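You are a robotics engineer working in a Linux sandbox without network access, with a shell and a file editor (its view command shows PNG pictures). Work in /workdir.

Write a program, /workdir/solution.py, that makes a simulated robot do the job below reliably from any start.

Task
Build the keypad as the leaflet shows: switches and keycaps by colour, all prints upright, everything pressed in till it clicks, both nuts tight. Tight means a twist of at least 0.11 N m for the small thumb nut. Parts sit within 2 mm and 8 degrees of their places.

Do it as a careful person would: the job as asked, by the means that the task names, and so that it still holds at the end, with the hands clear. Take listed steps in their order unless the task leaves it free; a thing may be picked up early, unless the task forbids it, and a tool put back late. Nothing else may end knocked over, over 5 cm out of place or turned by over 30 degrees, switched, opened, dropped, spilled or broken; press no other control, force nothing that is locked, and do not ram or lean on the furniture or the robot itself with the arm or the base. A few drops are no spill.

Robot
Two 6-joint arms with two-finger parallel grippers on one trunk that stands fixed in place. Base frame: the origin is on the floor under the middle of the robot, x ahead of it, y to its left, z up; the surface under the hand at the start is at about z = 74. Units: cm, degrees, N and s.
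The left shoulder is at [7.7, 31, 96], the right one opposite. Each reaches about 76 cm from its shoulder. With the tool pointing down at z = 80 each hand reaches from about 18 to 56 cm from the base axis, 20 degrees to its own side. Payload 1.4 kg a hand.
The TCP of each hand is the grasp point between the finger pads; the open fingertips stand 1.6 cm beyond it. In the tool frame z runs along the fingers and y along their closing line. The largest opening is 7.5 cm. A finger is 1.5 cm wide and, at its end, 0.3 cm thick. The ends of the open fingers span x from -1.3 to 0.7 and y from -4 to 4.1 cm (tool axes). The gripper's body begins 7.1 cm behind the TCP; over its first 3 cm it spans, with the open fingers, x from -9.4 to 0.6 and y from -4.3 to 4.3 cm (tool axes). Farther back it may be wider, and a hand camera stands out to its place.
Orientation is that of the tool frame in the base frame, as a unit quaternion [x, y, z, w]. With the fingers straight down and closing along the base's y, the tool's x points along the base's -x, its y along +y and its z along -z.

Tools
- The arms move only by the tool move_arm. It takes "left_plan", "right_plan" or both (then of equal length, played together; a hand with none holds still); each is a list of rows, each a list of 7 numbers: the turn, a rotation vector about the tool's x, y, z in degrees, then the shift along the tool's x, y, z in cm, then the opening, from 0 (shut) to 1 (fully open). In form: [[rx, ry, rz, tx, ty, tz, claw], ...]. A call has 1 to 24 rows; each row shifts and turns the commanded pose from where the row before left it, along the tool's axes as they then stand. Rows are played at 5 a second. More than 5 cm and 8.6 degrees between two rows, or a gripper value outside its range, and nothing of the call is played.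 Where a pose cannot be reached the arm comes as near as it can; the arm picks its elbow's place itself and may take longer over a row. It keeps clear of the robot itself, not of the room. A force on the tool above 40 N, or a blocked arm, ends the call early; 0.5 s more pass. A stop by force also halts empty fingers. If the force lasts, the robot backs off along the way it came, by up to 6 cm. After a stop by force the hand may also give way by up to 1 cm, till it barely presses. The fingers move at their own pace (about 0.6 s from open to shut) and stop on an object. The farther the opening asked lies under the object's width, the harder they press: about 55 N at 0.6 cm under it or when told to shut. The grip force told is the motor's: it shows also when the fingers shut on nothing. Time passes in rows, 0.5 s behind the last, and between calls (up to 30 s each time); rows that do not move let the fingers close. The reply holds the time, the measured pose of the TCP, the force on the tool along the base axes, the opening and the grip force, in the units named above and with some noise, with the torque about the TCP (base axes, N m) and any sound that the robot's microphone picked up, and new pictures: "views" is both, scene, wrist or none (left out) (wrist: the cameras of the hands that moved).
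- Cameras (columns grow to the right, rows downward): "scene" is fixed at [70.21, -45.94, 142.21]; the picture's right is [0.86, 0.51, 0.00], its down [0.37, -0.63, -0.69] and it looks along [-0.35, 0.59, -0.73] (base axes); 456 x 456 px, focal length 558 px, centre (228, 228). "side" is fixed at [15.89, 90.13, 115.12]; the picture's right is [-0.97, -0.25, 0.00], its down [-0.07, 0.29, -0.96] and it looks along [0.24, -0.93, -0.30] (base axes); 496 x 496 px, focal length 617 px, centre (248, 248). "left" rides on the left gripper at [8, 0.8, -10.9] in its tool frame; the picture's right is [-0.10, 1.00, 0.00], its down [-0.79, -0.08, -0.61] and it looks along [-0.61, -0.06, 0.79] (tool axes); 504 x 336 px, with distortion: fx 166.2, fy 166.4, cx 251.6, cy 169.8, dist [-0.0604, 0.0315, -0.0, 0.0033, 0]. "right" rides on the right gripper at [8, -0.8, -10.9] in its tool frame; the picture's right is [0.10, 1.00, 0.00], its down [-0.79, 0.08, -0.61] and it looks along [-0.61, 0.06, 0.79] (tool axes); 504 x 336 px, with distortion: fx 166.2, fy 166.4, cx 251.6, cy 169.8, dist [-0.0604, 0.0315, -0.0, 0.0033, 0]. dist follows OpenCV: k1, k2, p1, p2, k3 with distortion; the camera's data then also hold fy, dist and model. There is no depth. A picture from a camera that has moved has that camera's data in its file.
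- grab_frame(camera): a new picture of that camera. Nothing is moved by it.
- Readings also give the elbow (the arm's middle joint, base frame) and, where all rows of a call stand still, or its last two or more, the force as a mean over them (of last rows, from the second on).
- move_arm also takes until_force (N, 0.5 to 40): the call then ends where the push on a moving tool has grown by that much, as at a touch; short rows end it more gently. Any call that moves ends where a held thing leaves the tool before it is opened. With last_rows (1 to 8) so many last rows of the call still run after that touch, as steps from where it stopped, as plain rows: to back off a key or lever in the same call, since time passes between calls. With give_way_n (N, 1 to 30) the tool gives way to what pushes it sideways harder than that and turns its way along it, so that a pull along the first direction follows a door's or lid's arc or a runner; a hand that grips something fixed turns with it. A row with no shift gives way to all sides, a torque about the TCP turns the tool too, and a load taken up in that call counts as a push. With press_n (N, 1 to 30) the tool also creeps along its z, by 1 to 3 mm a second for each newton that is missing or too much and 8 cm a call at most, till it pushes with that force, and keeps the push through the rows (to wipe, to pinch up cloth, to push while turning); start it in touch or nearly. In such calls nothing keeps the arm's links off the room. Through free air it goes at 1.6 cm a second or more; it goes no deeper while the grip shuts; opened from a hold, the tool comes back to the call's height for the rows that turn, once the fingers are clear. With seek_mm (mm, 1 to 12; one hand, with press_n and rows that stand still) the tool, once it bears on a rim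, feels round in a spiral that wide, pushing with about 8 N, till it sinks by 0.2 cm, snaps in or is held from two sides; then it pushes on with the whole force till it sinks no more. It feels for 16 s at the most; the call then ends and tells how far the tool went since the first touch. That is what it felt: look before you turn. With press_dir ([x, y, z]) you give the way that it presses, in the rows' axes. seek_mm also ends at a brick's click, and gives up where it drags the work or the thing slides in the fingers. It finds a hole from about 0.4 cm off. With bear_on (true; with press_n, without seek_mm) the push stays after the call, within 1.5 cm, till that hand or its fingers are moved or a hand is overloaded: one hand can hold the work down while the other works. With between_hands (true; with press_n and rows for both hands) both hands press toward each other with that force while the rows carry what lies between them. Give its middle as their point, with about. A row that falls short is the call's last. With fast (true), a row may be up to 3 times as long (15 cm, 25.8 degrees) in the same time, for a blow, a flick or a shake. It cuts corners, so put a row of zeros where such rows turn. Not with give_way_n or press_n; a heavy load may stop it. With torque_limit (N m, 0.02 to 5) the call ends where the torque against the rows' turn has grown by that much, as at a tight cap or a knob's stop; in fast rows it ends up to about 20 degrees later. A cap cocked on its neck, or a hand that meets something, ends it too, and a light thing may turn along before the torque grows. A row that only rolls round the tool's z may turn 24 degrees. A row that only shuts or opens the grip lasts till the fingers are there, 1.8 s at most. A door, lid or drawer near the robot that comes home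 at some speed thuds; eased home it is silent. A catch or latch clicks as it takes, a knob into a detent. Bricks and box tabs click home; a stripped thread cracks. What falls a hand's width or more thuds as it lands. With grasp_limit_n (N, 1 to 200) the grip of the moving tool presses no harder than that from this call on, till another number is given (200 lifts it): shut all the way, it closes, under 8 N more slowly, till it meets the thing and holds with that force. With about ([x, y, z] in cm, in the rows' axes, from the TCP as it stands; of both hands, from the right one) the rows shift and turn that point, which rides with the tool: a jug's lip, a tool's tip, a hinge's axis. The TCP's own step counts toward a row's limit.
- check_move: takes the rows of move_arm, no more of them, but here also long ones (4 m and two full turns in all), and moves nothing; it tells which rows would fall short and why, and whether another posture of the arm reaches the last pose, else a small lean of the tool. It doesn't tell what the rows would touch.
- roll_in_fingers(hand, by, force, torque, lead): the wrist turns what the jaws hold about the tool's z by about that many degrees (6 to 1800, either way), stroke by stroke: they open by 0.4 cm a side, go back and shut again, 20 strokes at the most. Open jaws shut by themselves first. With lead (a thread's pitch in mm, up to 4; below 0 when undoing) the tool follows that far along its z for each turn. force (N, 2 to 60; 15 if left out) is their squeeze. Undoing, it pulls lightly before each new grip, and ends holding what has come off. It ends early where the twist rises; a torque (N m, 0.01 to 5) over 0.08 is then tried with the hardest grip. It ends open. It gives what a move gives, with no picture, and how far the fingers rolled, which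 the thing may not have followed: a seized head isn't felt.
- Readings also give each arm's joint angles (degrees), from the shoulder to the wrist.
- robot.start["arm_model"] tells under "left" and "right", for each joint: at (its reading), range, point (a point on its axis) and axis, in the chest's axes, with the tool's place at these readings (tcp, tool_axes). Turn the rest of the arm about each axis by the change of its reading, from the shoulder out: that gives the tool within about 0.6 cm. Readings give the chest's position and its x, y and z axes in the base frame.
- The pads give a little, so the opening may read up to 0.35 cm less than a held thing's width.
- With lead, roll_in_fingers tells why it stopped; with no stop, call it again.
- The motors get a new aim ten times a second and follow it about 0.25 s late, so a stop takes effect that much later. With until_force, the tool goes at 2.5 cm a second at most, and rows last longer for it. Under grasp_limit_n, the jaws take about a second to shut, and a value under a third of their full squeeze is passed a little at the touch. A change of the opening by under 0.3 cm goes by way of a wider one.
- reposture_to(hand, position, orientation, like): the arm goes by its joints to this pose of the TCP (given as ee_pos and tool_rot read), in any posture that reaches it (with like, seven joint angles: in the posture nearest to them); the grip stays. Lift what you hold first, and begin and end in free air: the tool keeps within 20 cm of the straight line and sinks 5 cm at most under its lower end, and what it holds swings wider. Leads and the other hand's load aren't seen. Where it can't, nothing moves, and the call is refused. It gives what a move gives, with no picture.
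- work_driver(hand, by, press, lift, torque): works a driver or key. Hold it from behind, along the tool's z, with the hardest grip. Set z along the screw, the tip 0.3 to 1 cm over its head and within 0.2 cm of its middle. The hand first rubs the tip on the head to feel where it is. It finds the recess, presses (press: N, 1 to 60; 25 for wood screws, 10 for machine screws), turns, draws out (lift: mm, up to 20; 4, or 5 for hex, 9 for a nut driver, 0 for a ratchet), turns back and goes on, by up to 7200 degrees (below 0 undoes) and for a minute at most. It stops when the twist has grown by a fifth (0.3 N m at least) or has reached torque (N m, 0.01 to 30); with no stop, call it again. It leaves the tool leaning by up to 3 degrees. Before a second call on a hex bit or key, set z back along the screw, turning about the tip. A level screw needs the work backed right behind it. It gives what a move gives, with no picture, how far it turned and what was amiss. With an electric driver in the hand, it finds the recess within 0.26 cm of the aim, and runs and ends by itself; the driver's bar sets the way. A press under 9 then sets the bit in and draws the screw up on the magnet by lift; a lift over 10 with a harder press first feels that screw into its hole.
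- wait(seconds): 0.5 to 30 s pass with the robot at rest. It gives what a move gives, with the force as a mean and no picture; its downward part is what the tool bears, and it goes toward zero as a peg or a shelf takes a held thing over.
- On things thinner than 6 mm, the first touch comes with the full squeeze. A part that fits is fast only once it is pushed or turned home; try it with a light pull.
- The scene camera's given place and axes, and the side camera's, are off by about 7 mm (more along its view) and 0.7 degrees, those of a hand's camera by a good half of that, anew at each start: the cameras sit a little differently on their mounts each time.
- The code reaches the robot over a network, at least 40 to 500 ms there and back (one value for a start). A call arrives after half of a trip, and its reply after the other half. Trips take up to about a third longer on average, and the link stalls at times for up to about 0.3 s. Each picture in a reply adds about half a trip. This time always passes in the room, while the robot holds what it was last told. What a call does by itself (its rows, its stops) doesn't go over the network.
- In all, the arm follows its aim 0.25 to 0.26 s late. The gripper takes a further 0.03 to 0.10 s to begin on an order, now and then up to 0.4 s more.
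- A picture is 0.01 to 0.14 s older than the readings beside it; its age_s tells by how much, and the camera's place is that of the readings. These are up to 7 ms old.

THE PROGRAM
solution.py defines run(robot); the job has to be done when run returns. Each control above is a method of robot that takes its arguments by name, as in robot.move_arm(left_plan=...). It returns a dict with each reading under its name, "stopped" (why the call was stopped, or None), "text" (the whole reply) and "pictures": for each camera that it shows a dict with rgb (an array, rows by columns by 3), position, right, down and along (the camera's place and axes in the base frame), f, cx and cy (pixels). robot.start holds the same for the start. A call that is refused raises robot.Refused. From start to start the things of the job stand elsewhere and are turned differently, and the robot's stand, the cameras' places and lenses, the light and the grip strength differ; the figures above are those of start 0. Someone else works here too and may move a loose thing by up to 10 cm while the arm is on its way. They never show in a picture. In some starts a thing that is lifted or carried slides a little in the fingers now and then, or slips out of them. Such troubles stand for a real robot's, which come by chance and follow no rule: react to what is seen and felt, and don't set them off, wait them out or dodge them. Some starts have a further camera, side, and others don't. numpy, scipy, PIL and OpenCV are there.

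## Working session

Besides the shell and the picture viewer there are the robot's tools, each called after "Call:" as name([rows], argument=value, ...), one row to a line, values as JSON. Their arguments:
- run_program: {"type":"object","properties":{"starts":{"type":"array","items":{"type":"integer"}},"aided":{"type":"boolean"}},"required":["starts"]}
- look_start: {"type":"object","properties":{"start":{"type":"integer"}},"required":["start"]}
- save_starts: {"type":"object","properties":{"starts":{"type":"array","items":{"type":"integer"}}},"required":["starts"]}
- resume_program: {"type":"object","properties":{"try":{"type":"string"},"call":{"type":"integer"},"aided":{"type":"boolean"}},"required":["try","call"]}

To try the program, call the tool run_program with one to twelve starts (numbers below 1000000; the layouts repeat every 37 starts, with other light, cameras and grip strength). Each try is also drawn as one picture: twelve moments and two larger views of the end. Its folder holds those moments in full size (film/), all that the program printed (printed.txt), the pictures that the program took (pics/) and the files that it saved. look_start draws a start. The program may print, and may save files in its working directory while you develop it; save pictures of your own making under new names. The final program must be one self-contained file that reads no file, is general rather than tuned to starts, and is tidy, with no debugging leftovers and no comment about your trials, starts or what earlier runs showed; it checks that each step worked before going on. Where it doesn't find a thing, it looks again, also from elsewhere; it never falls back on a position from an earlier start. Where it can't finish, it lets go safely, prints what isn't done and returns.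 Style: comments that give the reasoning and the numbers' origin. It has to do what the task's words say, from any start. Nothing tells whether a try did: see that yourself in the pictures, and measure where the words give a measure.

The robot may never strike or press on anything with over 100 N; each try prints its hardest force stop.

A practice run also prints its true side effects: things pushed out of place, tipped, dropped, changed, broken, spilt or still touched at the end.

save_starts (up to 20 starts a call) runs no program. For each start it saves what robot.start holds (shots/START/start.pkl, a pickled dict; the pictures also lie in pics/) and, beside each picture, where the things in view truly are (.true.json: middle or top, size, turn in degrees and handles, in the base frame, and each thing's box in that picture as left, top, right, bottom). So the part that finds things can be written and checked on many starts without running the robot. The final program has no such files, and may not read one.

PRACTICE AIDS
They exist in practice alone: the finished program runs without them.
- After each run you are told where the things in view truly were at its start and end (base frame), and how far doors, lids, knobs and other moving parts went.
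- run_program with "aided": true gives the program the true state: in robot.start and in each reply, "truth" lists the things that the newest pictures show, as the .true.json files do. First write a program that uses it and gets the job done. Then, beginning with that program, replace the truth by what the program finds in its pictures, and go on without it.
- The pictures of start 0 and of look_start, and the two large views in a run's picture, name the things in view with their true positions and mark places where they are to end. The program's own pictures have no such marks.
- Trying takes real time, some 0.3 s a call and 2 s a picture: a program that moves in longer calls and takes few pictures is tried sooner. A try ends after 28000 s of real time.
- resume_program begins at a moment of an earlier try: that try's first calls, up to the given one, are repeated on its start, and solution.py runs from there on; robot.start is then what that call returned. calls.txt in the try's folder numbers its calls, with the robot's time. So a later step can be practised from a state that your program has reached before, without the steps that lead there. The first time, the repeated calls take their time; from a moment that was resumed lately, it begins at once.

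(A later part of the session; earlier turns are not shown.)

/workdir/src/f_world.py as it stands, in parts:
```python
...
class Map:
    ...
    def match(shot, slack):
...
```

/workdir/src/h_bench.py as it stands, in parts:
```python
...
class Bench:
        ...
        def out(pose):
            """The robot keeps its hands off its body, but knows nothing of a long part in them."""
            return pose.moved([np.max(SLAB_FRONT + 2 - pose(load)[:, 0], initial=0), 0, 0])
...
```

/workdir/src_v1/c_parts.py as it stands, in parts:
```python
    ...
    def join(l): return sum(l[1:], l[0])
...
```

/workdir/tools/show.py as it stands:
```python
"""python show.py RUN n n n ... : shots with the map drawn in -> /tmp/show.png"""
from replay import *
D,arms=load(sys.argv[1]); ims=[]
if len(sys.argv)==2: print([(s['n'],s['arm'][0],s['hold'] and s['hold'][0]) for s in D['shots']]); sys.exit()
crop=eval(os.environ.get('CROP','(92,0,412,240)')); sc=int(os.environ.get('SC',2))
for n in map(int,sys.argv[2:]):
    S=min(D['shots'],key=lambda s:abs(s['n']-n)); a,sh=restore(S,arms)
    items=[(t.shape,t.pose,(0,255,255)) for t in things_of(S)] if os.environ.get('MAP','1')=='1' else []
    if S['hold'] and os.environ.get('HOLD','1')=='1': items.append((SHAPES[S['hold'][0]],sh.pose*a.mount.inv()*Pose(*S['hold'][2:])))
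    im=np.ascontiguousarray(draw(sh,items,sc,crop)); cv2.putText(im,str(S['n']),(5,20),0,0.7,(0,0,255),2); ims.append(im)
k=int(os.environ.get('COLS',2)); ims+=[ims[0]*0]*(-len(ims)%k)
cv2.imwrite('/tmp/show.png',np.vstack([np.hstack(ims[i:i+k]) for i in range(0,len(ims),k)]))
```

View /tmp/show.png

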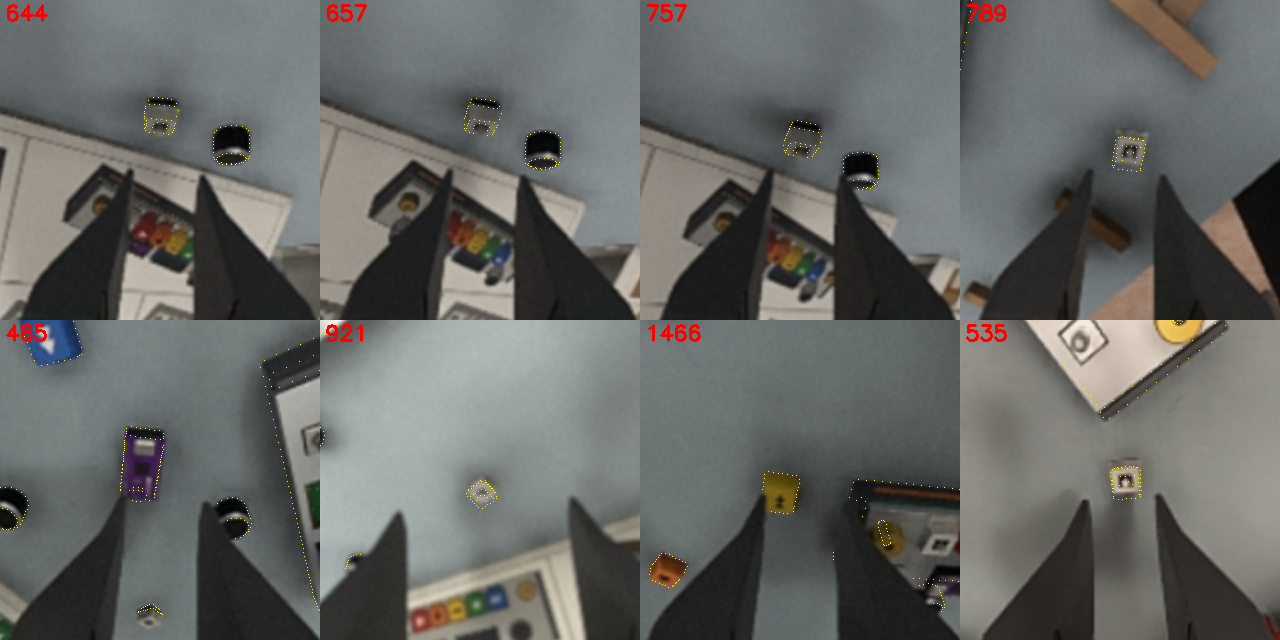

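```bash
cd /workdir; python - <<'E'
import glob,re,collections
n=0
for f in sorted(glob.glob('runs/03[2-7]_*/log.txt')):
    L=open(f).read().split('\n')
    for i,l in enumerate(L):
        m=re.match(r'  identify (.*) -> (.*) ([\d.-]+) votes (.*)',l)
        if m:
            n+=1
            if m[1]!=m[2] or float(m[3])<0.5: print(f[5:18],l.strip()[9:], '|', L[i-1].strip()[:40],'|',L[i+1].strip()[:30])
print(n)
E
python - <<'E'
import glob,re
# vote margins at the last identify before a grip
for f in sorted(glob.glob('/workdir/runs/03[5-7]_*/log.txt')):
    L=open(f).read().split('\n'); out=[]
    for i,l in enumerate(L):
        m=re.match(r'  identify (.*) -> (.*) ([\d.-]+) votes \[(.*)\]',l)
        if m and L[i+1].startswith('  lowered'):
            v=sorted(map(float,m[4].split()))
            if len(v)>1 and v[-1]-v[-2]<1.0: out.append((m[1],round(v[-1]-v[-2],2),round(v[-1],1)))
    if out: print(f[14:27],out)
E
```

```text
033_start19/l white cap -> white switch 0.39 votes [0.2  0.57 0.2  0.54] | !! 1229 ["right hand out of reach, appro | PART white cap [61.89 17.13 74
033_start19/l white cap -> white cap 0.46 votes [0.23 0.64 0.23 0.6 ] | TROUBLE no hand can bring the white cap  | PART white cap [61.96 17.00 74
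033_start19/l white cap -> white cap 0.45 votes [0.26 0.72 0.25 0.69] | TROUBLE no hand can bring the white cap  | PART white cap [61.94 17.03 74
033_start19/l white cap -> white switch 0.41 votes [0.28 0.78 0.28 0.73] | TROUBLE no hand can bring the white cap  | PART white cap [61.96 17.01 74
033_start19/l white cap -> white cap 0.48 votes [0.3  0.87 0.3  0.8 ] | TROUBLE no hand can bring the white cap  | PART white cap [61.97 17.00 74
033_start19/l white cap -> white switch 0.28 votes [0.31 0.93 0.32 0.86] | TROUBLE no hand can bring the white cap  | NOT THERE white cap [61.97 17.
033_start19/l white cap -> display 0.58 votes [0.02 0.02 0.02 0.02] | adopt white cap [73.14 6.81 74.00 yaw 30 | PART white cap [73.59 6.48 74.
033_start19/l white cap -> display 0.69 votes [0.02 0.02 0.02 0.02] | TROUBLE no hand can bring the white cap  | NOT THERE white cap [73.33 6.5
033_start38/l white switch -> white cap 0.97 votes [0.] | adopt white switch [56.26 8.61 74.00 yaw | NOT THERE white switch [56.27 
033_start40/l white switch -> white cap 0.50 votes [0.] | plan white switch cost 1.99 right 90 0 ( | lowered 0 [ 0.32 -0.24 -0.  ] 
033_start40/l white switch -> white cap 0.40 votes [0.] | plan white switch cost 1.69 right 0 0 (0 | lowered 0 [ 0.26 -0.47 -0.21] 
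033_start40/l white switch -> white cap 0.61 votes [0.] | plan white switch cost 1.69 right 0 0 (0 | NOT THERE white switch [42.68 
033_start40/l white switch -> white cap 0.64 votes [0.] | plan white switch cost 1.69 right 0 0 (0 | NOT THERE white switch [42.69 
033_start40/l white switch -> knob 0.10 votes [0.] | plan white switch cost 1.69 right 0 0 (0 | NOT THERE white switch [42.69 
033_start40/l white switch -> nut 0.51 votes [0.] | plan white switch cost 1.69 right 0 0 (0 | lowered 0 [-0.04  0.05  0.13] 
033_start40/l green cap -> green switch 0.42 votes [0. 0. 0. 0.] | TROUBLE the jaws did not close on the gr | PART green cap [33.46 -5.04 77
033_start40/l green cap -> nut 0.28 votes [0. 0. 0. 0.] | plan green cap cost 0.12 left 0 0 (0, 0, | NOT THERE green cap [34.03 -5.
033_start41/l yellow switch -> yellow switch 0.45 votes [0.] | plan yellow switch cost 1.69 left 0 0 (0 | lowered 0 [ 0.05 -0.51 -0.  ] 
033_start42/l white cap -> white switch 0.53 votes [0.02 0.03 0.03 0.04] | adopt white cap [71.63 -3.68 74.00 yaw 5 | PART white cap [71.71 -3.51 74
033_start42/l white cap -> white cap 0.38 votes [0.04 0.07 0.05 0.07] | TROUBLE no hand can bring the white cap  | PART white cap [71.84 -3.57 74
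033_start42/l white cap -> white cap 0.47 votes [0.05 0.08 0.05 0.08] | TROUBLE no hand can bring the white cap  | PART white cap [72.56 -3.48 74
033_start42/l white cap -> white switch 0.53 votes [0.05 0.08 0.05 0.08] | TROUBLE no hand can bring the white cap  | PART white cap [73.14 -2.74 74
033_start43/l display -> display 0.28 votes [0.   0.05] | stopped 2016 True True 1.46 [n 290 t 573 | NOT THERE display [42.32 -33.3
033_start43/l yellow switch -> nut 0.59 votes [0.] | TROUBLE the jaws did not close on the ye | PART yellow switch [58.91 13.0
033_start43/l white switch -> nut 0.39 votes [0.] | plan white switch cost 1.69 right 0 0 (0 | lowered 0 [ 0.71 -0.8  -0.19] 
033_start48/l white switch -> nut 0.38 votes [0.] | plan white switch cost 1.79 left 90 0 (0 | lowered 0 [-0.04 -0.66  0.  ] 
033_start49/l nut -> display 0.15 votes [0.] | adopt nut [67.52 8.69 74.00 yaw -0.0 til | NOT THERE nut [68.05 8.23 74.0
033_start49/l nut -> blue cap 0.12 votes [0.] | plan nut cost 2.73 right 30 24 (0, 0, 0) | NOT THERE nut [55.57 -3.76 74.
033_start49/l nut -> orange cap 0.25 votes [0.] | TROUBLE the nut is not where it was [n 5 | NOT THERE nut [68.42 -8.13 74.
033_start49/l white switch -> nut 0.46 votes [0.] | IN red switch left residual [ 0.13 -0.04 | PART white switch [47.38 3.10 
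033_start49/l blue cap -> blue cap 0.29 votes [0.06 0.06 0.01 0.07] | adopt blue cap [45.29 0.04 74.00 yaw 47. | NOT THERE blue cap [45.15 0.19
033_start49/l blue cap -> green switch 0.21 votes [0.01 0.01 0.04 0.02] | adopt blue cap [48.95 -39.81 74.00 yaw 8 | NOT THERE blue cap [49.09 -39.
033_start49/l blue cap -> blue cap 0.44 votes [0.22 0.05 0.21 0.01] | TROUBLE no hand can bring the blue cap t | PART blue cap [26.45 -44.41 74
033_start49/l blue cap -> blue cap 0.44 votes [0.27 0.07 0.29 0.01] | TROUBLE no hand can bring the blue cap t | PART blue cap [26.50 -44.46 74
033_start49/l blue cap -> blue cap 0.46 votes [0.37 0.1  0.39 0.02] | TROUBLE no hand can bring the blue cap t | PART blue cap [26.53 -44.48 74
033_start49/l blue cap -> blue switch 0.33 votes [0.2  0.1  0.16 0.03] | adopt blue cap [54.96 10.22 74.00 yaw -2 | NOT THERE blue cap [55.03 10.2
033_start49/l blue cap -> nut 0.72 votes [0.02 0.01 0.01 0.02] | adopt blue cap [70.41 0.76 74.00 yaw 53. | NOT THERE blue cap [71.09 1.37
033_start49/l white cap -> red switch 0.18 votes [0. 0. 0. 0.] | TROUBLE the jaws did not close on the wh | NOT THERE white cap [40.18 -5.
033_start49/l white cap -> red cap 0.39 votes [0.02 0.02 0.01 0.02] | adopt white cap [73.38 -3.74 74.00 yaw 1 | PART white cap [73.97 -4.05 74
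033_start49/l white cap -> white cap 0.23 votes [0.02 0.02 0.01 0.02] | TROUBLE no hand can bring the white cap  | NOT THERE white cap [73.70 -4.
033_start49/l white cap -> None 0.00 votes [0.03 0.02 0.03 0.01] | adopt white cap [63.36 -0.97 74.00 yaw - | NOT THERE white cap [63.92 -0.
033_start49/l white cap -> white cap 0.48 votes [0.1  0.28 0.1  0.25] | TROUBLE no hand can bring the white cap  | PART white cap [66.69 -27.30 7
033_start50/l yellow switch -> nut 0.43 votes [0.] | plan yellow switch cost 1.69 left 0 0 (0 | lowered 0 [-0.   -0.37 -0.07] 
033_start50/l white switch -> white cap 0.41 votes [0.] | touch red switch left 0 [-0.04 -0.04 -0. | PART white switch [46.67 9.08 
033_start50/l white switch -> white cap 0.43 votes [0.] | plan white switch cost 1.75 left 270 0 ( | lowered 0 [-0.23 -0.42  0.07] 
033_start50/l white switch -> white switch 0.47 votes [0.] | plan white switch cost 1.69 left 0 0 (0, | lowered 0 [0.19 0.43 0.05] [-0
033_start50/l blue cap -> display 0.01 votes [12.53  1.9   9.95  1.87] | plan blue cap cost 1.53 right 180 16 (0, | NOT THERE blue cap [39.29 -11.
033_start50/l orange cap -> orange cap 0.23 votes [0.44 0.34 0.48 0.34] | WRITE OFF [n 1518 t 2452 real 3791 cpu 9 | NOT THERE orange cap [31.12 8.
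033_start50/l orange cap -> orange switch 0.09 votes [0.01 0.01 0.01 0.01] | adopt orange cap [19.15 16.90 74.00 yaw  | NOT THERE orange cap [19.07 16
034_start83/l knob -> knob 0.49 votes [0.] | adopt knob [39.96 9.85 74.00 yaw -0.0 ti | FOUND knob [39.98 9.83 74.00 y
034_start99/l red cap -> yellow cap 0.57 votes [0.06 0.06 0.09 0.08] | adopt red cap [67.60 4.15 74.00 yaw 7.2  | NOT THERE red cap [67.16 4.88 
035_start1006 display -> knob 0.47 votes [0.03 3.67] | plan display cost 5.28 right 270 -24 (0, | lowered 0 [ 0.05 -0.18 -0.05] 
035_start1006 green cap -> display 0.29 votes [0.22 0.26 0.25 0.21] | poke 14 blue cap [-0.21 -0.05  0.33] F [ | NOT THERE green cap [70.10 4.6
035_start1006 white cap -> orange cap 0.62 votes [38.75 17.23 25.31 17.14] | plan white cap cost 1.10 left 180 8 (0,  | NOT THERE white cap [42.08 18.
035_start1007 white switch -> white cap 0.60 votes [0.] | plan white switch cost 1.69 left 0 0 (0, | NOT THERE white switch [44.16 
035_start1007 white switch -> nut 0.44 votes [0.] | plan white switch cost 1.69 left 0 0 (0, | lowered 0 [ 0.16  0.62 -0.01] 
035_start1015 controller -> controller 0.27 votes [0.38 4.01] | plan controller cost 0.47 left 0 8 (0, 0 | NOT THERE controller [50.48 16
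035_start1015 white cap -> white switch 0.37 votes [17.12  7.96 11.4   8.03] | plan white cap cost 0.12 left 0 0 (0, 0, | lowered 0 [ 0.05 -0.1   0.01] 
035_start1021 white switch -> white cap 0.60 votes [0.] | plan white switch cost 1.69 left 0 0 (0, | NOT THERE white switch [43.03 
035_start1021 white switch -> white cap 0.55 votes [0.] | plan white switch cost 1.69 left 0 0 (0, | lowered 0 [ 0.12 -0.55 -0.02] 
035_start1021 white cap -> red cap 0.27 votes [1.9  0.72 1.1  0.74] | plan white cap cost 0.12 left 0 0 (0, 0, | NOT THERE white cap [31.24 -0.
035_start1023 white switch -> white cap 0.43 votes [0.] | plan white switch cost 2.16 left 0 8 (0, | lowered 0 [-0.02  0.06 -0.04] 
035_start1025 white switch -> red cap 0.19 votes [0.] | plan white switch cost 1.69 left 270 0 ( | NOT THERE white switch [51.13 
035_start1025 white switch -> nut 0.42 votes [0.] | plan white switch cost 1.69 left 270 0 ( | lowered 0 [ 0.07 -0.09 -0.05] 
035_start1033 display -> display 0.47 votes [1.62 0.08] | plan display cost 4.48 left 270 39 (0, 0 | lowered 0 [-0.04 -0.3  -0.09] 
035_start1033 orange cap -> blue cap 0.36 votes [0.87 0.79 1.06 0.78] | poke 8 yellow cap [ 0.1   0.1  -0.05] F  | PART orange cap [49.78 -30.86 
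035_start1033 orange cap -> blue cap 0.33 votes [0.93 0.83 1.1  0.82] | TROUBLE no hand can bring the orange cap | NOT THERE orange cap [49.86 -3
035_start1035 controller -> controller 0.39 votes [0.28 4.51] | plan controller cost 0.00 left 0 0 (0, 0 | lowered 0 [-0.18 -0.1  -0.14] 
035_start1035 white cap -> white cap 0.15 votes [0.03 0.01 0.03 0.02] | poke 14 red cap [-0.13  0.18  0.06] F [- | NOT THERE white cap [60.53 8.4
035_start1036 white switch -> white cap 0.46 votes [0.] | plan white switch cost 1.69 left 0 0 (0, | lowered 0 [-0.08 -0.07 -0.06] 
036_start25/l yellow switch -> nut 0.70 votes [0.] | plan board cost 6.42 right 180 8 (0, 0,  | NOT THERE yellow switch [56.87
036_start33/l red switch -> red cap 0.35 votes [0.] | plan red switch cost 0.00 left 0 0 (0, 0 | NOT THERE red switch [41.92 19
036_start33/l green cap -> green cap 0.44 votes [0. 0. 0. 0.] | PART green cap [38.82 -10.75 74.00 yaw 2 | CRAMPED green cap 14.45 [n 164
036_start33/l display -> display 0.42 votes [0.55 0.  ] | set down [38.69 15.82 73.85 yaw 29.7 til | NOT THERE display [35.67 -23.7
036_start33/l display -> display 0.32 votes [0.   0.05] | adopt display [51.11 -41.28 74.00 yaw 90 | NOT THERE display [51.34 -41.4
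037_start1008 white switch -> white cap 0.54 votes [0.] | plan white switch cost 1.73 left 0 0 (0, | lowered 0 [-0.04 -0.22 -0.16] 
037_start1014 yellow switch -> nut 0.40 votes [0.] | plan yellow switch cost 1.73 left 270 0  | lowered 0 [ 0.02  0.39 -0.08] 
037_start1017 white switch -> white cap 0.46 votes [0.] | plan white switch cost 2.09 right 0 0 (0 | lowered 0 [ 0.2   0.12 -0.15] 
037_start1022 yellow switch -> yellow cap 0.45 votes [0.] | plan yellow switch cost 2.70 left 270 0  | lowered 0 [-0.15 -0.56 -0.04] 
037_start1022 orange switch -> nut 0.48 votes [0.] | plan orange switch cost 1.69 left 0 0 (0 | lowered 0 [-0.05 -0.42 -0.01] 
037_start1022 orange cap -> nut 0.62 votes [0.22 0.19 0.2  0.23] | poke 14 yellow cap [-0.12  0.03  0.21] F | NOT THERE orange cap [74.03 -6
037_start1024 white switch -> orange cap 0.30 votes [0.] | plan white switch cost 1.69 left 0 0 (0, | NOT THERE white switch [42.36 
037_start1024 white switch -> white cap 0.55 votes [0.] | plan white switch cost 1.69 left 0 0 (0, | lowered 0 [ 0.03  0.15 -0.29] 
037_start1026 white switch -> white cap 0.59 votes [0.] | plan white switch cost 1.96 left 0 0 (0, | lowered 0 [ 0.06 -0.55  0.19] 
037_start1028 white switch -> orange switch 0.96 votes [0.] | plan white switch cost 6.57 right 0 39 ( | NOT THERE white switch [63.73 
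037_start1028 white switch -> orange switch 0.80 votes [0.] | plan white switch cost 6.67 right 0 39 ( | NOT THERE white switch [63.72 
037_start1028 white switch -> orange switch 0.76 votes [0.] | plan white switch cost 6.57 right 0 39 ( | NOT THERE white switch [63.74 
037_start1028 white switch -> orange switch 0.83 votes [0.] | plan white switch cost 6.67 right 0 39 ( | NOT THERE white switch [63.71 
037_start1028 white switch -> nut 0.33 votes [0.] | plan white switch cost 6.81 right 0 39 ( | NOT THERE white switch [63.75 
037_start1028 white switch -> nut 0.24 votes [0.] | plan white switch cost 1.69 right 0 0 (0 | NOT THERE white switch [31.51 
037_start1032 controller -> None 0.00 votes [0.2  4.65] | plan controller cost 0.70 right 180 8 (0 | NOT THERE controller [48.77 -4
037_start1032 controller -> None 0.00 votes [0.03 0.7 ] | plan controller cost 0.73 right 180 8 (0 | NOT THERE controller [48.82 -4
037_start1032 yellow switch -> nut 0.52 votes [0.] | plan yellow switch cost 3.19 left 0 0 (0 | lowered 0 [-0.22 -0.21 -0.08] 
037_start1032 yellow switch -> None 0.00 votes [0.] | plan yellow switch cost 1.82 right 90 0  | NOT THERE yellow switch [32.79
037_start1032 yellow switch -> None 0.00 votes [0.] | plan yellow switch cost 1.80 right 0 0 ( | NOT THERE yellow switch [32.79
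037_start1032 yellow switch -> None 0.00 votes [0.] | plan yellow switch cost 1.79 right 0 0 ( | NOT THERE yellow switch [32.75
037_start1032 yellow switch -> yellow switch 0.19 votes [0.] | adopt yellow switch [32.73 1.70 74.00 ya | NOT THERE yellow switch [33.05
037_start1032 yellow switch -> None 0.00 votes [0.] | plan yellow switch cost 1.81 right 180 0 | NOT THERE yellow switch [32.83
037_start1032 yellow switch -> None 0.00 votes [0.] | plan yellow switch cost 1.80 right 0 0 ( | NOT THERE yellow switch [32.84
037_start1032 yellow switch -> None 0.00 votes [0.] | plan yellow switch cost 1.80 right 0 0 ( | NOT THERE yellow switch [32.81
037_start1032 yellow switch -> None 0.00 votes [0.] | plan yellow switch cost 1.80 right 0 0 ( | NOT THERE yellow switch [32.79
037_start1032 white switch -> display 0.18 votes [0.] | poke 8 red switch [ 0.02 -0.03 -0.05] F  | NOT THERE white switch [55.01 
037_start1032 yellow cap -> nut 0.33 votes [0.9  0.22 1.07 0.2 ] | plan yellow cap cost 1.10 right 180 8 (0 | NOT THERE yellow cap [37.75 -1
1019
035_start1006 [('green cap', 0.8, 2.5), ('orange cap', 0.32, 5.2), ('orange cap', 0.55, 7.2), ('white cap', 0.92, 3.2)]
035_start1013 [('display', 0.85, 0.8)]
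035_start1015 [('green cap', 0.82, 3.6)]
035_start1021 [('white cap', 0.8, 1.9), ('white cap', 0.96, 2.9)]
035_start1033 [('blue cap', 0.85, 5.5), ('orange cap', 0.25, 1.7), ('orange cap', 0.55, 4.7)]
035_start1035 [('orange cap', 0.54, 7.2), ('white cap', 0.73, 1.9)]
035_start1036 [('blue cap', 0.99, 6.1)]
036_start108/ [('orange cap', 0.78, 5.8)]
036_start31/l [('white cap', 0.74, 2.7)]
036_start33/l [('green cap', 0.0, 0.0), ('green cap', 0.0, 0.0)]
037_start1017 [('controller', 0.65, 0.7)]
037_start1022 [('yellow cap', 0.46, 2.0), ('orange cap', 0.29, 2.8), ('orange cap', 0.75, 4.7)]
037_start1027 [('blue cap', 0.23, 2.2)]
037_start1028 [('orange cap', 0.3, 2.9), ('orange cap', 0.37, 3.6), ('orange cap', 0.63, 5.6)]
037_start1029 [('orange cap', 0.99, 7.9), ('white cap', 0.62, 1.8)]
037_start1030 [('orange cap', 0.25, 1.9), ('orange cap', 0.68, 4.7)]
037_start1032 [('green cap', 0.62, 3.1), ('yellow cap', 0.19, 1.3), ('yellow cap', 0.45, 2.4), ('yellow cap', 0.46, 2.5), ('yellow cap', 0.86, 4.3)]
```

```bash
cd /workdir; cat src/c_parts.py; python - <<'E'
import glob,re,collections
R=collections.defaultdict(list)
for f in sorted(glob.glob('runs/03[5-7]_start10*/log.txt')):
    L=open(f).read().split('\n'); name=None
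    for i,l in enumerate(L):
        m=re.match(r'  identify (.*) -> (.*) ([\d.-]+) votes (.*)',l)
        if m: name=m[1]; got=(m[2],m[3])
        m=re.match(r'  grip ([\d.]+) off',l)
        if m and name and L[i+1].startswith('  in hand 7'):
            v=re.findall(r'\[([^\]]*)\]',L[i+1]); x=float(v[1].split()[0])
            if 'switch' in name: R[name].append((x,float(m[1]),got[0]==name))
for k,v in R.items(): print(k,' '.join(f"{x:.2f}{'' if ok else '*'}{'' if abs(w-1.44)<0.06 else '(w%.2f)'%w}" for x,w,ok in v))
E
```

```text
# ---------------------------------------------------------------- the keypad and its parts
# Sizes in cm, measured in close pictures. A part's frame is in the middle of its foot, with x along
# the row of keys (blue to white) and y toward the knobs, as it sits in the finished keypad.

LENGTH, WIDTH = 16.8, 5.6
KEY_COLOURS = ('blue', 'green', 'yellow', 'orange', 'red', 'white')     # left to right in the leaflet
KEYS = [(1.905 * (i - 2.5), -1.5) for i in range(6)]
STUDS = [(-7.4, -1.5), (7.4, -1.5)]
SHAFTS = [(-6.0, 1.5), (6.0, 1.5)]
WINDOWS = {'display': (-2.2, 1.5), 'controller': (2.3, 1.5)}


def joined(shapes):
    return sum(shapes, NOTHING)


def box(x, y, low, high, w, h, edges='outline'):
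    return solid(rectangle(x, y, low, w, h), rectangle(x, y, high, w, h), edges=edges)


def post(x, y, low, high, r, n=20, edges='outline'):
    return solid(circle(x, y, low, r, n), circle(x, y, high, r, n), edges=edges)


def square(z, side):
    return rectangle(0, 0, z, side, side)


SHAPES = {
    'base': joined([box(0, 0, 0.17, 1.65, 17.72, 5.57),
                    *[box(x, 0, 1.65, 2.2, 0.34, 5.57) for x in (-8.72, 8.72)],
                    *[post(x, y, 1.85, 3.2, 0.18, 12) for x, y in STUDS]]),
    'board': joined([box(0, 0, 0, 0.14, LENGTH, WIDTH),
                     *[mark(circle(x, y, 0.14, 0.215, 8)) for x, y in STUDS + KEYS],
                     *[box(x, y, 0.14, 0.68, 1.2, 1.2, 'top') + post(x, y, 0.68, 2.1, 0.3, 8, 'none') for x, y in SHAFTS]]),
    'plate': joined([box(0, 0, 0, 0.4, LENGTH, WIDTH, 'none'), mark(rectangle(0, 0, 0.4, LENGTH, WIDTH)),
                     *[mark(rectangle(x, y, 0.4, 1.4, 1.4)) for x, y in KEYS],
                     *[mark(rectangle(x, y, 0.4, 1.28, 1.28)) for x, y in SHAFTS],
                     *[mark(circle(x, y, 0.4, 0.21, 8)) for x, y in STUDS],
                     mark(rectangle(*WINDOWS['display'], 0.4, 3.0, 1.0)),
                     mark(rectangle(*WINDOWS['controller'], 0.4, 3.06, 1.79))]),
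    'nut': post(0, 0, 0.1, 1.02, 0.79) + mark(circle(0, 0, 1.08, 0.22, 8)),
    'display': box(0, 0, 0, 0.6, 2.91, 0.87) + box(0, 0, 0.6, 1.22, 3.92, 1.83),
    'controller': box(0, 0, 0, 1.13, 3.0, 1.7) + box(0, 0, 1.13, 1.23, 3.35, 1.72)
    + box(1.33, 0, 1.23, 1.47, 0.66, 0.83, 'top'),
    'switch': joined([solid(square(0, 1.25), square(0.45, 1.38)), solid(square(0.45, 1.54), square(1.12, 1.33), edges='top'),
                      mark(square(1.12, 0.69)), box(0, 0, 1.12, 1.5, 0.4, 0.4, 'none')]),
    'cap': solid(square(0, 1.79), square(0.9, 1.55), square(1.07, 1.44)),
    'knob': post(0, 0, 0, 1.33, 0.965) + mark(circle(0, 0, 1.48, 0.79)),
}
LONG_PARTS = ('base', 'board', 'plate')

# Colours as multiples of the table's.
PAINT = {'blue': (0.45, 0.61, 0.95), 'green': (0.52, 0.84, 0.53), 'yellow': (1.36, 1.09, 0.42),
         'orange': (1.29, 0.73, 0.41), 'red': (1.12, 0.47, 0.44), 'white': (1.44, 1.33, 1.25),
         'brass': (1.07, 0.83, 0.42), 'black': (0.26, 0.24, 0.25), 'navy': (0.33, 0.33, 0.38),
         'purple': (0.61, 0.39, 0.66), 'steel': (1.05, 0.98, 0.95)}


def mirrored(*half):
    """An outline that is symmetric about the x axis, from its upper half."""
    return np.array([*half, *[(x, -y) for x, y in half[::-1]]])


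FORWARD = mirrored((-0.42, 0.31), (0.0, 0.02), (0.0, 0.31), (0.46, 0.0))
PRINTS = {'blue': (-FORWARD, 'white'),
          'green': (mirrored((-0.28, 0.39), (0.38, 0.0)), 'white'),
          'yellow': (FORWARD, 'black'),
          'orange': (mirrored((-0.35, 0.27), (0.02, 0.27), (0.02, 0.4), (0.45, 0.0))[:, ::-1], 'black'),
          'red': (mirrored((-0.38, 0.17), (-0.05, 0.17), (0.36, 0.44)), 'white'),
          'white': (mirrored((-0.42, 0.13), (0.0, 0.13), (0.0, 0.35), (0.42, 0.0))[:, ::-1], 'black')}


def face(kind, colour):
    """A small part's top: its height, the half sizes of its inner part, and the patches on it."""
    if kind == 'cap':
        return 1.06, (0.56, 0.56), [PRINTS[colour]]
    if kind == 'switch':
        return 1.12, (0.56, 0.56), [(square(0, 0.69), 'black'), (square(0, 0.36), colour)]
    if kind == 'nut':
        return 1.07, (0.48, 0.48), [(circle(0, 0, 0, 0.22), 'black')]
    if kind == 'knob':
        return 1.47, (0.72, 0.72), [(circle(0, 0, 0, 1.1), 'steel'), (circle(0, 0, 0, 0.79), 'black')]
    if kind == 'display':
        return 1.22, (1.6, 0.68), [(rectangle(0, -0.47, 0, 3.0, 0.2), 'steel')]
    return 1.3, (1.56, 0.6), [(rectangle(0.2, 0, 0, 0.7, 0.7), 'black'), (rectangle(1.33, 0, 0, 0.66, 0.83), 'white')]


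SMALL_PARTS = [('nut', 'brass'), ('nut', 'brass'), ('display', 'navy'), ('controller', 'purple'),
               *[(kind, colour) for kind in ('switch', 'cap') for colour in KEY_COLOURS],
               ('knob', 'black'), ('knob', 'black')]
blue switch -0.07 -0.02(w1.31) -0.34 0.08 -0.03 -0.12 -0.00 -0.00 -0.08 -0.00 -0.21 -0.04 0.24 -0.07 -0.01 0.01(w1.38) -0.07 0.03 -0.06 -0.10 -0.08 0.04 0.02 0.06
green switch -0.08 0.08(w1.33) -0.01 0.12 0.17 -0.12 -0.17 0.04 -0.12 0.04 -0.00 -0.01 -0.06 -0.11 0.08 -0.04(w1.32) -0.01 -0.06 -0.02 0.01(w1.26) -0.11
yellow switch -0.00(w1.25) 0.08 0.27 0.01 -0.06(w1.34) -0.09(w1.30) 0.07(w1.29) 0.05 -0.08 -0.00 -0.10 -0.07 -0.16 0.01(w1.28) 0.37* -0.12 -0.05 0.33*(w1.31) 0.01 0.16 0.07 0.00 0.18(w1.19) -0.10 -0.00 0.03 0.87* -0.07 -0.07
orange switch -0.00(w1.29) -0.00 0.10 -0.06 -0.02 -0.03 -0.00 0.08(w1.30) -0.11 0.00(w1.29) 0.10(w1.32) 0.00(w1.29) 0.01 -0.12 0.03 -0.10 0.44*(w1.38) -0.03 -0.00 -0.03(w1.33) 0.01 -0.16 -0.12 0.05 0.01
red switch 0.07(w1.33) -0.07 -0.09 -0.10 -0.07 -0.09 -0.03 -0.13 0.04 -0.01 -0.06 0.03 0.04 0.01 0.00 0.05 -0.00 -0.19 0.04 -0.20 0.05 0.04 0.06 -0.01
white switch -0.04(w1.29) 0.43* -0.17 -0.08 0.09 -0.06 0.37* 0.54*(w1.30) 0.19* -0.11 -0.03 0.24*(w1.37) 0.52* 0.05 -0.03 0.41* -0.05 0.32(w1.22) 0.07(w1.28) 0.25* 0.25* 0.27 -0.07 0.01 0.00 -0.06 -0.18 -0.10(w1.36) 0.08
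```

```bash
cd /workdir; sed -n 250,300p runs/037_start1022/log.txt | cut -c1-190; cd tools; python show.py 037_start1022 | tr -d "'" | cut -c900-1700
```

```text
  in hand 1 0.72 1.00 [ 0.   -0.05 -0.04] [-0.01  0.   -0.  ]
   ref aim [-0.4  -0.02] at [-0.54 -0.01 -0.17] F 3.60 
   tap aim [0. 0.] at [-0.09 -0.22 -0.07] F 3.00 
   tap aim [0. 0.] at [-0.01  0.06 -0.48] F -0.60 heard: snap
  IN red switch left residual [0.08 0.02 0.03] [-0.08  0.02 -0.03] [n 551 t 974 real 1549 cpu 55 loose -1]
PART white switch [55.90 19.87 74.02 yaw 24.7 tilt 0.1] votes [0.] [n 554 t 978 real 1555 cpu 55 loose 0]
  plan white switch cost 2.87 left 270 8 (0, 0, 0) direct
  identify white switch -> white switch 1.08 votes [0.]
  lowered 0 [-0.08 -0.06 -0.51] [ 0.13 -0.14  0.  ]
  grip 0.00 off [-0.18  0.06  0.02] F [-1.4  0.   3.6]
  TROUBLE the jaws did not close on the white switch as they should [n 563 t 989 real 1566 cpu 56 loose 0]
  NOT THERE white switch [56.02 19.87 74.02 yaw 24.9 tilt 0.0] {'base': (0.84, 499)}
  adopt white switch [54.97 18.91 74.00 yaw 18.4 tilt 0.0] 1.13
  adopt blue cap [53.25 1.78 74.00 yaw 5.7 tilt 0.0] 1.09
PART white switch [54.97 18.91 74.00 yaw 18.4 tilt 0.0] votes [0.] [n 567 t 995 real 1572 cpu 57 loose 0]
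  plan white switch cost 2.62 left 0 8 (0, 0, 0) direct
  identify white switch -> white switch 1.26 votes [0.]
  lowered 0 [-0.03  0.02  0.05] [ 0.13  0.06 -0.08]
  grip 1.22 off [-0.13  0.01  0.1 ] F [-2.2  1.1  0.3]
  in hand 7 0.93 0.96 [0.09 0.17 0.24] [ 0.32  0.02 -0.  ]
  pad [45.28 9.09 74.03 yaw -87.9 tilt 0.2] (0.83, 387) slip [ 0.12  0.02 -0.13] [ 0.07 -0.   -0.07] [n 578 t 1011 real 1590 cpu 58 loose 0]
  in hand 1 0.73 0.90 [-0.17  0.12  0.43] [0.02 0.   0.  ]
   ref aim [-0.4  -0.01] at [-0.27 -0.18  0.31] F 3.70 
   tap aim [0. 0.] at [-0.02 -0.05 -0.05] F 2.60 
  TROUBLE the white switch has slipped [n 586 t 1022 real 1606 cpu 58 loose 0]
  search switch white [43.43  4.91 80.12] 0
  stray? white switch 0.15 [46.30 9.89 76.87 yaw 176.1 tilt 36.1]
  search switch white [54.92 18.82 74.  ] 0
  adopt orange cap [72.97 -5.48 74.00 yaw 48.6 tilt 0.0] 0.77
  stray? white switch 0.23 [46.83 -0.74 75.29 yaw -171.7 tilt 129.3]
  search switch white [32.92 19.07 75.21] 0
  stray? white switch 0.41 [43.64 4.41 76.19 yaw 2.1 tilt 7.6]
  stray! white switch 0.15 [43.48 4.33 76.19 yaw -7.5 tilt 11.9] [n 614 t 1065 real 1656 cpu 65 loose 0]
  search switch white [54.89 -4.63 75.14] 0
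  stray? white switch 0.00 None
  search switch white [45.07  8.78 75.98] 0
  stray? white switch 0.26 [43.10 4.64 76.42 yaw 0.4 tilt 2.2]
  search switch white [33.6  8. ] 0
  stray? white switch 0.19 [45.09 18.04 77.71 yaw 1.9 tilt 86.7]
  search switch white [51.6  8. ] 0
  stray? white switch 0.07 [47.09 16.61 76.13 yaw -89.7 tilt 21.5]
  search switch white [65.6  8. ] 0
  refit 0.53 18 -> 0.89 47 [ 0.11  0.32 -0.01]
  stray? white switch 0.07 [45.91 7.18 76.94 yaw -92.2 tilt 70.5]
  search switch white [65.6 26. ] 0
  stray? white switch 0.00 None
  search switch white [51.6 26. ] 0
  stray? white switch 0.10 [63.88 40.23 73.95 yaw 61.5 tilt 15.4]
  search switch white [33.6 26. ] 0
  stray? white switch 0.07 [44.15 17.04 78.08 yaw 98.9 tilt 92.1]
  search switch white [ 65.6 -26. ] 0
 l, switch), (511, l, switch), (525, l, None), (529, l, None), (541, l, switch), (543, l, switch), (558, l, None), (567, l, None), (571, l, None), (576, l, switch), (578, l, switch), (590, l, None), (593, l, None), (596, l, None), (599, l, None), (602, l, None), (605, l, None), (608, l, None), (611, l, None), (614, l, None), (618, r, None), (621, r, None), (625, l, None), (628, l, None), (631, l, None), (634, l, None), (637, l, None), (640, l, None), (643, l, None), (646, l, None), (649, l, None), (652, l, None), (655, l, None), (658, l, None), (661, l, None), (664, l, None), (668, r, None), (671, r, None), (674, r, None), (677, r, None), (680, r, None), (683, r, None), (686, r, None), (689, r, None), (692, r, None), (695, r, None), (698, r, None), (701, r, None), (704, r, None), (707, r, N
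```

```bash
cd /workdir/tools; CROP="(172,60,332,220)" SC=2 COLS=4 python show.py 037_start1022 558 567 571 576 578 608 611 614; sed -n 1,400p ../runs/037_start1022/texts.txt | awk '$1>=556 && $1<=590' | cut -c1-250; cat ../src/e_arm.py
```

```text
# ---------------------------------------------------------------- the arms

DOWN = np.diag([-1.0, 1.0, -1.0])       # fingers straight down, closing along y
FULL_OPENING = 7.5
# Where the hand cameras ride on the tool by design (place in cm, turn in degrees).
MOUNTS = {'left': ((8.01, 0.775, -10.835), (-28.47, -31.36, 91.76)),
          'right': ((8.01, -0.777, -10.84), (-30.59, -27.71, 81.10))}
MOUNT_SPREAD = np.r_[np.full(3, 0.005), np.full(3, 0.3)]
# The robot keeps a ball round each gripper and one round its camera (middle in tool axes, radius)
# off the front top edge (x, z) of its own body. Fitted to the answers of check_move.
BALLS = [((-4.3, 0, -5.8), 9.7), ((8.3, 0, -12.1), 4.9)]
BODY = np.array([13.9, 83.0])
# The body as the hand cameras see it: a slab that overhangs the table's near edge.
SLAB_FRONT = 17.3
SLAB = box(0, 0, 81.5, 85.2, 2 * SLAB_FRONT, 100, 'none')


def body_room(read):
    return min(norm(np.maximum(read(middle)[::2] - BODY, 0)) - radius for middle, radius in BALLS)


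class Ear:
    """Counts the catches by their sound: one snaps as it takes, and pops as it lets go again."""

    def __init__(self):
        self.snaps = self.pops = 0

    def note(self, reply):
        sounds = ' '.join(re.findall('heard:.*', reply['text']))
        self.snaps += sounds.count('snap')
        self.pops += sounds.count('pop')


class Chain:
    """The six joints of an arm, from the robot's own model."""

    JOINTS = [0, 1, 3, 4, 5, 6]         # the model's third joint is a dummy

    def __init__(self, model, chest):
        self.zero = np.array(model['at'])[self.JOINTS]
        self.low, self.high = np.array(model['range'])[self.JOINTS].T
        self.points = chest(np.array(model['point'])[self.JOINTS])
        self.axes = unit(np.array(model['axis'])[self.JOINTS]) @ chest.R.T
        self.tool = chest * Pose(model['tcp'], Rotation.from_matrix(np.array(model['tool_axes']).T).as_matrix())

    def forward(self, joints):
        """The tool's pose, and how it is nudged by one degree of each joint."""
        R, p, axes, points = np.eye(3), np.zeros(3), [], []
        for axis, point, angle in zip(self.axes, self.points, np.radians(joints - self.zero)):
            axes.append(R @ axis)
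            points.append(R @ point + p)
            R = R @ turn(axis * angle)
            p = points[-1] - R @ point
        tool = Pose(p, R) * self.tool
        return tool, np.radians(np.c_[axes, np.cross(axes, tool.p - points)].T)

    def inverse(self, pose, joints):
        """Joint angles for a pose, by damped least squares, and by how much they miss it (cm)."""
        weight = np.array([20, 20, 20, 1, 1, 1])
        for _ in range(30):
            tool, J = self.forward(joints)
            miss, J = pose.minus(tool) * weight, J * weight[:, None]
            if norm(miss) < 0.002:
                break
            step = np.linalg.solve(J.T @ J + 3e-4 * np.eye(6), J.T @ miss)
            joints = np.clip(joints + step * min(1, 25 / abs(step).max()), self.low, self.high)
        return joints, norm(miss)


class Arm:
    """One arm. Its methods speak of the tool's true pose; `errors` links that to the readings.

    errors: per joint an offset, a part that grows with the angle and a part that grows with
    the weight's lever (degrees); then a shift of the shoulder and a nudge of the camera."""

    SPREAD = np.r_[np.full(6, 3.0), np.full(12, 1.0), np.full(3, 0.3)]
    STIFFNESS = np.array([80, 80, 80, 10, 10, 10.0])       # N m per radian, from the force readings
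    MIDDLE = np.array([0, 35, 85, 55, 90, 0.0])      # a usual working posture

    def __init__(self, robot, name, ear):
        start = robot.start
        self.robot, self.name, self.side = robot, name, 1 if name == 'left' else -1
        self.chain = Chain(start['arm_model'][name], Pose(start['chest position'], np.array(start['chest axes']).T))
        self.shoulder = self.chain.points[0]
        self.design = Pose(MOUNTS[name][0], turn(np.radians(MOUNTS[name][1])))
        self.errors, self.ear = np.zeros(27), ear
        self.note(start)
        self.aim, self.claw, self.astray = self.read, min(1.0, self.opening / FULL_OPENING), True
        self.slip = np.zeros(6)         # what the errors left unexplained in the newest picture

    def note(self, reply):
        self.reply = reply
        self.read = Pose(reply[self.name + '_ee_pos'], Rotation.from_quat(reply[self.name + '_tool_rot']).as_matrix())
        self.joints = np.array(reply[self.name + '_joint angles'])[Chain.JOINTS]
        self.joints = self.chain.inverse(self.read, self.joints)[0]     # the pose is read more finely
        self.opening = reply[self.name + '_grip_width']
        self.force = np.array(reply[self.name + '_wrist_force'])
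        self.ear.note(reply)

    @property
    def mount(self):
        return self.design.nudged(self.errors[21:])

    @property
    def tool(self):
        return self.corrected(self.read, self.joints)[0].nudged(self.slip)

    def corrected(self, read, joints):
        """The true pose for a reading, and how it is nudged by each of the errors but the camera's."""
        told, J = self.chain.forward(joints)
        parts = np.c_[np.eye(6), np.diag((joints - self.MIDDLE) / 60), np.diag(np.degrees(J[5]) / 30)]
        true, J = self.chain.forward(joints + parts @ self.errors[:18])
        return (true * told.inv() * read).moved(self.errors[18:21]), np.c_[J @ parts, np.eye(6)[:, 3:]]

    def bearing(self, point):
        return float(np.degrees(np.arctan2(*(point - self.shoulder)[1::-1])))

    def solve(self, pose):
        """The reading and the joint angles at which the tool truly has this pose (None: out of reach)."""
        bearing = self.bearing(pose.p)
        roll = wrap(np.degrees(np.arctan2(-pose.R[0, 1], pose.R[1, 1])) - bearing)
        joints = self.MIDDLE + self.side * np.array([-bearing, 0, 0, 0, 0, np.clip(roll, -110, 110)])
        read = pose = pose.nudged(-self.slip)
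        for _ in range(3):
            joints, miss = self.chain.inverse(read, joints)
            if miss > 3:
                break
            read = read * self.corrected(read, joints)[0].inv() * pose
        return (read, joints) if miss < 0.02 else (None, None)

    def leant(self, pose):
        """The pose with the fingers leaning away from the shoulder as far as it takes to reach it."""
        outward = about_z(self.bearing(pose.p))
        for lean in range(0, 65, 8):
            leaning = Pose(pose.p, outward @ about_y(-lean) @ outward.T @ pose.R)
            if self.solve(leaning)[0]:
                return leaning
        return pose

    def rows_through(self, poses, scale=1.0):
        """Rows from the commanded pose through some others, and where they end. The robot rounds
        rows to hundredths, so each row also makes up for the rounding of the one before."""
        aim, rows = self.aim, []
        for pose in poses:
            start, step = aim, pose.minus(aim)
            n = int(max(1, np.ceil(max(norm(step[3:]) / 4.9, np.degrees(norm(step[:3])) / 8.4) / scale)))
            for k in range(1, n + 1):
                d = aim.inv() * start.nudged(step * k / n)
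                row = np.round([*np.degrees(turn_vector(d.R)), *d.p, self.claw], 2)
                aim = aim * Pose(row[3:6], turn(np.radians(row[:3])))
                rows.append(row.tolist())
        return rows, aim

    def follow(self, poses, rest=0, **options):
        """Command a row of poses (as they are to be read), then stand still for some rows.
        Tells whether all was played; if not, the robot has set the commanded pose anew."""
        rows, self.aim = self.rows_through(poses, 3 if options.get('fast') else 1)
        rows += [[0] * 6 + [self.claw]] * rest
        for k in range(0, len(rows), 24):
            self.note(self.robot.move_arm(**{self.name + '_plan': rows[k:k + 24]}, views='none', **options))
            if self.reply['stopped'] or 'out of reach' in self.reply['text']:
                self.aim, self.astray = self.read, True
                return False
        return True

    def play(self, path, rest=0, **options):
        """Command a row of joint angles."""
        return self.follow([self.chain.forward(joints)[0] for joints in path], rest, **options)

    @property
    def command(self):
        return self.chain.inverse(self.aim, self.joints)[0]

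    def glide(self, joints, rows, rest=0, **options):
        return self.play(np.linspace(self.command, joints, rows + 1)[1:], rest, **options)

    def lead(self, joints, force):
        """How far the command has to lead each joint for the tool to push with a force (a vector)."""
        return np.degrees(force @ np.degrees(self.chain.forward(joints)[1][3:]) / 100 / self.STIFFNESS)

    def reach(self, pose):
        """The joint angles for a true pose."""
        joints = self.solve(pose)[1]
        if joints is None:
            raise Trouble(f'the {self.name} hand cannot reach {pose.p.round(1)}')
        return joints

    def allows(self, *poses):
        """Would the robot let the arm go through these poses? It keeps clear of its own body."""
        stations = [self.command, *map(self.reach, poses)]
        path = [joints for a, b in zip(stations, stations[1:]) for joints in np.linspace(a, b, 5)[1:]]
        rows = self.rows_through([self.chain.forward(joints)[0] for joints in path], 20)[0]
        reply = self.robot.check_move(**{self.name + '_plan': rows})
        self.ear.note(reply)
        return 'fall short' not in reply['text']

    def rebase(self):
        """Rows are steps from the commanded pose, which no reading tells. A move by the joints sets it."""
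        if self.astray:
            with suppress(self.robot.Refused):
                self.note(self.robot.reposture_to(hand=self.name, position=self.aim.p.tolist(),
                                                  orientation=Rotation.from_matrix(self.aim.R).as_quat().tolist(),
                                                  like=self.reply[self.name + '_joint angles']))
                self.astray = False

    def move(self, pose, pace=4.5):
        """Go straight to a near pose, `pace` cm a row at most."""
        return self.follow(between(self.aim, self.chain.forward(self.reach(pose))[0], pace))

    def shift(self, step, pace=4.5):
        """Nudge the commanded pose by a shift, or by a turn and a shift (room axes)."""
        return self.follow(between(self.aim, self.aim.nudged(np.r_[np.zeros(6 - len(step)), step]), pace))

    def press(self, height, force):
        """Go straight down to a height, and push with a force if something holds the tool there."""
        joints = self.reach(Pose([*self.tool.p[:2], height], self.tool.R))
        self.glide(joints + self.lead(joints, -force * UP), 3, 1)

    def correction(self, miss):
        """The joints' turns that take out a sideways miss. The elbow and the shoulder, which have the most
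        friction, are left alone; the shoulder makes up the height as it comes down."""
        weight, turns = np.array([4, 4, 8, 1, 1, 1]), np.zeros(6)
        J = self.chain.forward(self.joints)[1][:, [0, 1, 3, 4, 5]] * weight[:, None]
        turns[[0, 3, 4, 5]] = np.linalg.lstsq(J, miss * weight, rcond=None)[0][[0, 2, 3, 4]]
        return turns

    def push(self, force):
        """Push with a force (a vector) where the tool is."""
        self.glide(self.joints + self.lead(self.joints, force), 3)

    def rise(self, height):
        """Go straight up from where the tool is. The shoulder's friction is taken up first, as the other
        joints would run ahead of it and draw the fingers inward by 0.4 cm."""
        start, slack = self.tool, -0.9 * np.eye(6)[1]
        self.play([self.reach(self.leant(start.raised(z))) + slack for z in np.linspace(0, height, 4)])

    def grip(self, opening, **options):
        self.claw = min(1.0, opening / FULL_OPENING)
        self.follow([], 2, **options)

    def shoot(self):
        self.note(self.robot.move_arm(**{self.name + '_plan': [[0] * 6 + [self.claw]]}, views='wrist'))
        return Shot(self.reply['pictures'][self.name], self)

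    def find_mount(self, shots):
        """Fit the open fingers' outline: that tells how the camera truly sits on the tool.
        In the mean of several pictures the fingers stay sharp and the background evens out."""
        shot = copy.copy(shots[0])
        shot.rgb = np.mean([s.rgb for s in shots], 0)
        ends = np.array([(a, b) for side in (-1, 1) for outline in [finger(FINGER, shot.opening, side)[::-side]]
                         for a, b in zip(outline, outline[1:])])
        edges = np.array([s[:6] for a, b in ends for s in edge_samples(a, b, UP, UP, False)])[::2]
        nudge, prior = np.zeros(6), np.diag(MOUNT_SPREAD ** -2)
        for reach in (10, 7, 5, 4, 3, 2, 2, 1.5, 1.5):
            def seen(step, points=edges[:, :3]):
                return shot.pixels(self.design.nudged(nudge + step).inv()(points))
            pixels = seen(0)
            normals = unit((seen(0, edges[:, :3] + 0.01 * edges[:, 3:]) - pixels)[:, ::-1] * [1, -1])
            offset, strength = shot.edges_near(pixels, normals, reach, rising=True)
            J = np.stack([np.sum((seen(1e-4 * e) - pixels) * normals, 1) * 1e4 for e in np.eye(6)], 1)
            weight = (strength > 20) / (1 + (offset / (0.3 * reach)) ** 2) / Fit.EDGE_SD ** 2
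            info = (J.T * weight) @ J + prior
            nudge = nudge + np.linalg.solve(info, (J.T * weight) @ offset - prior @ nudge)
        self.errors[21:], self.mount_covariance = nudge, np.linalg.inv(info)
```

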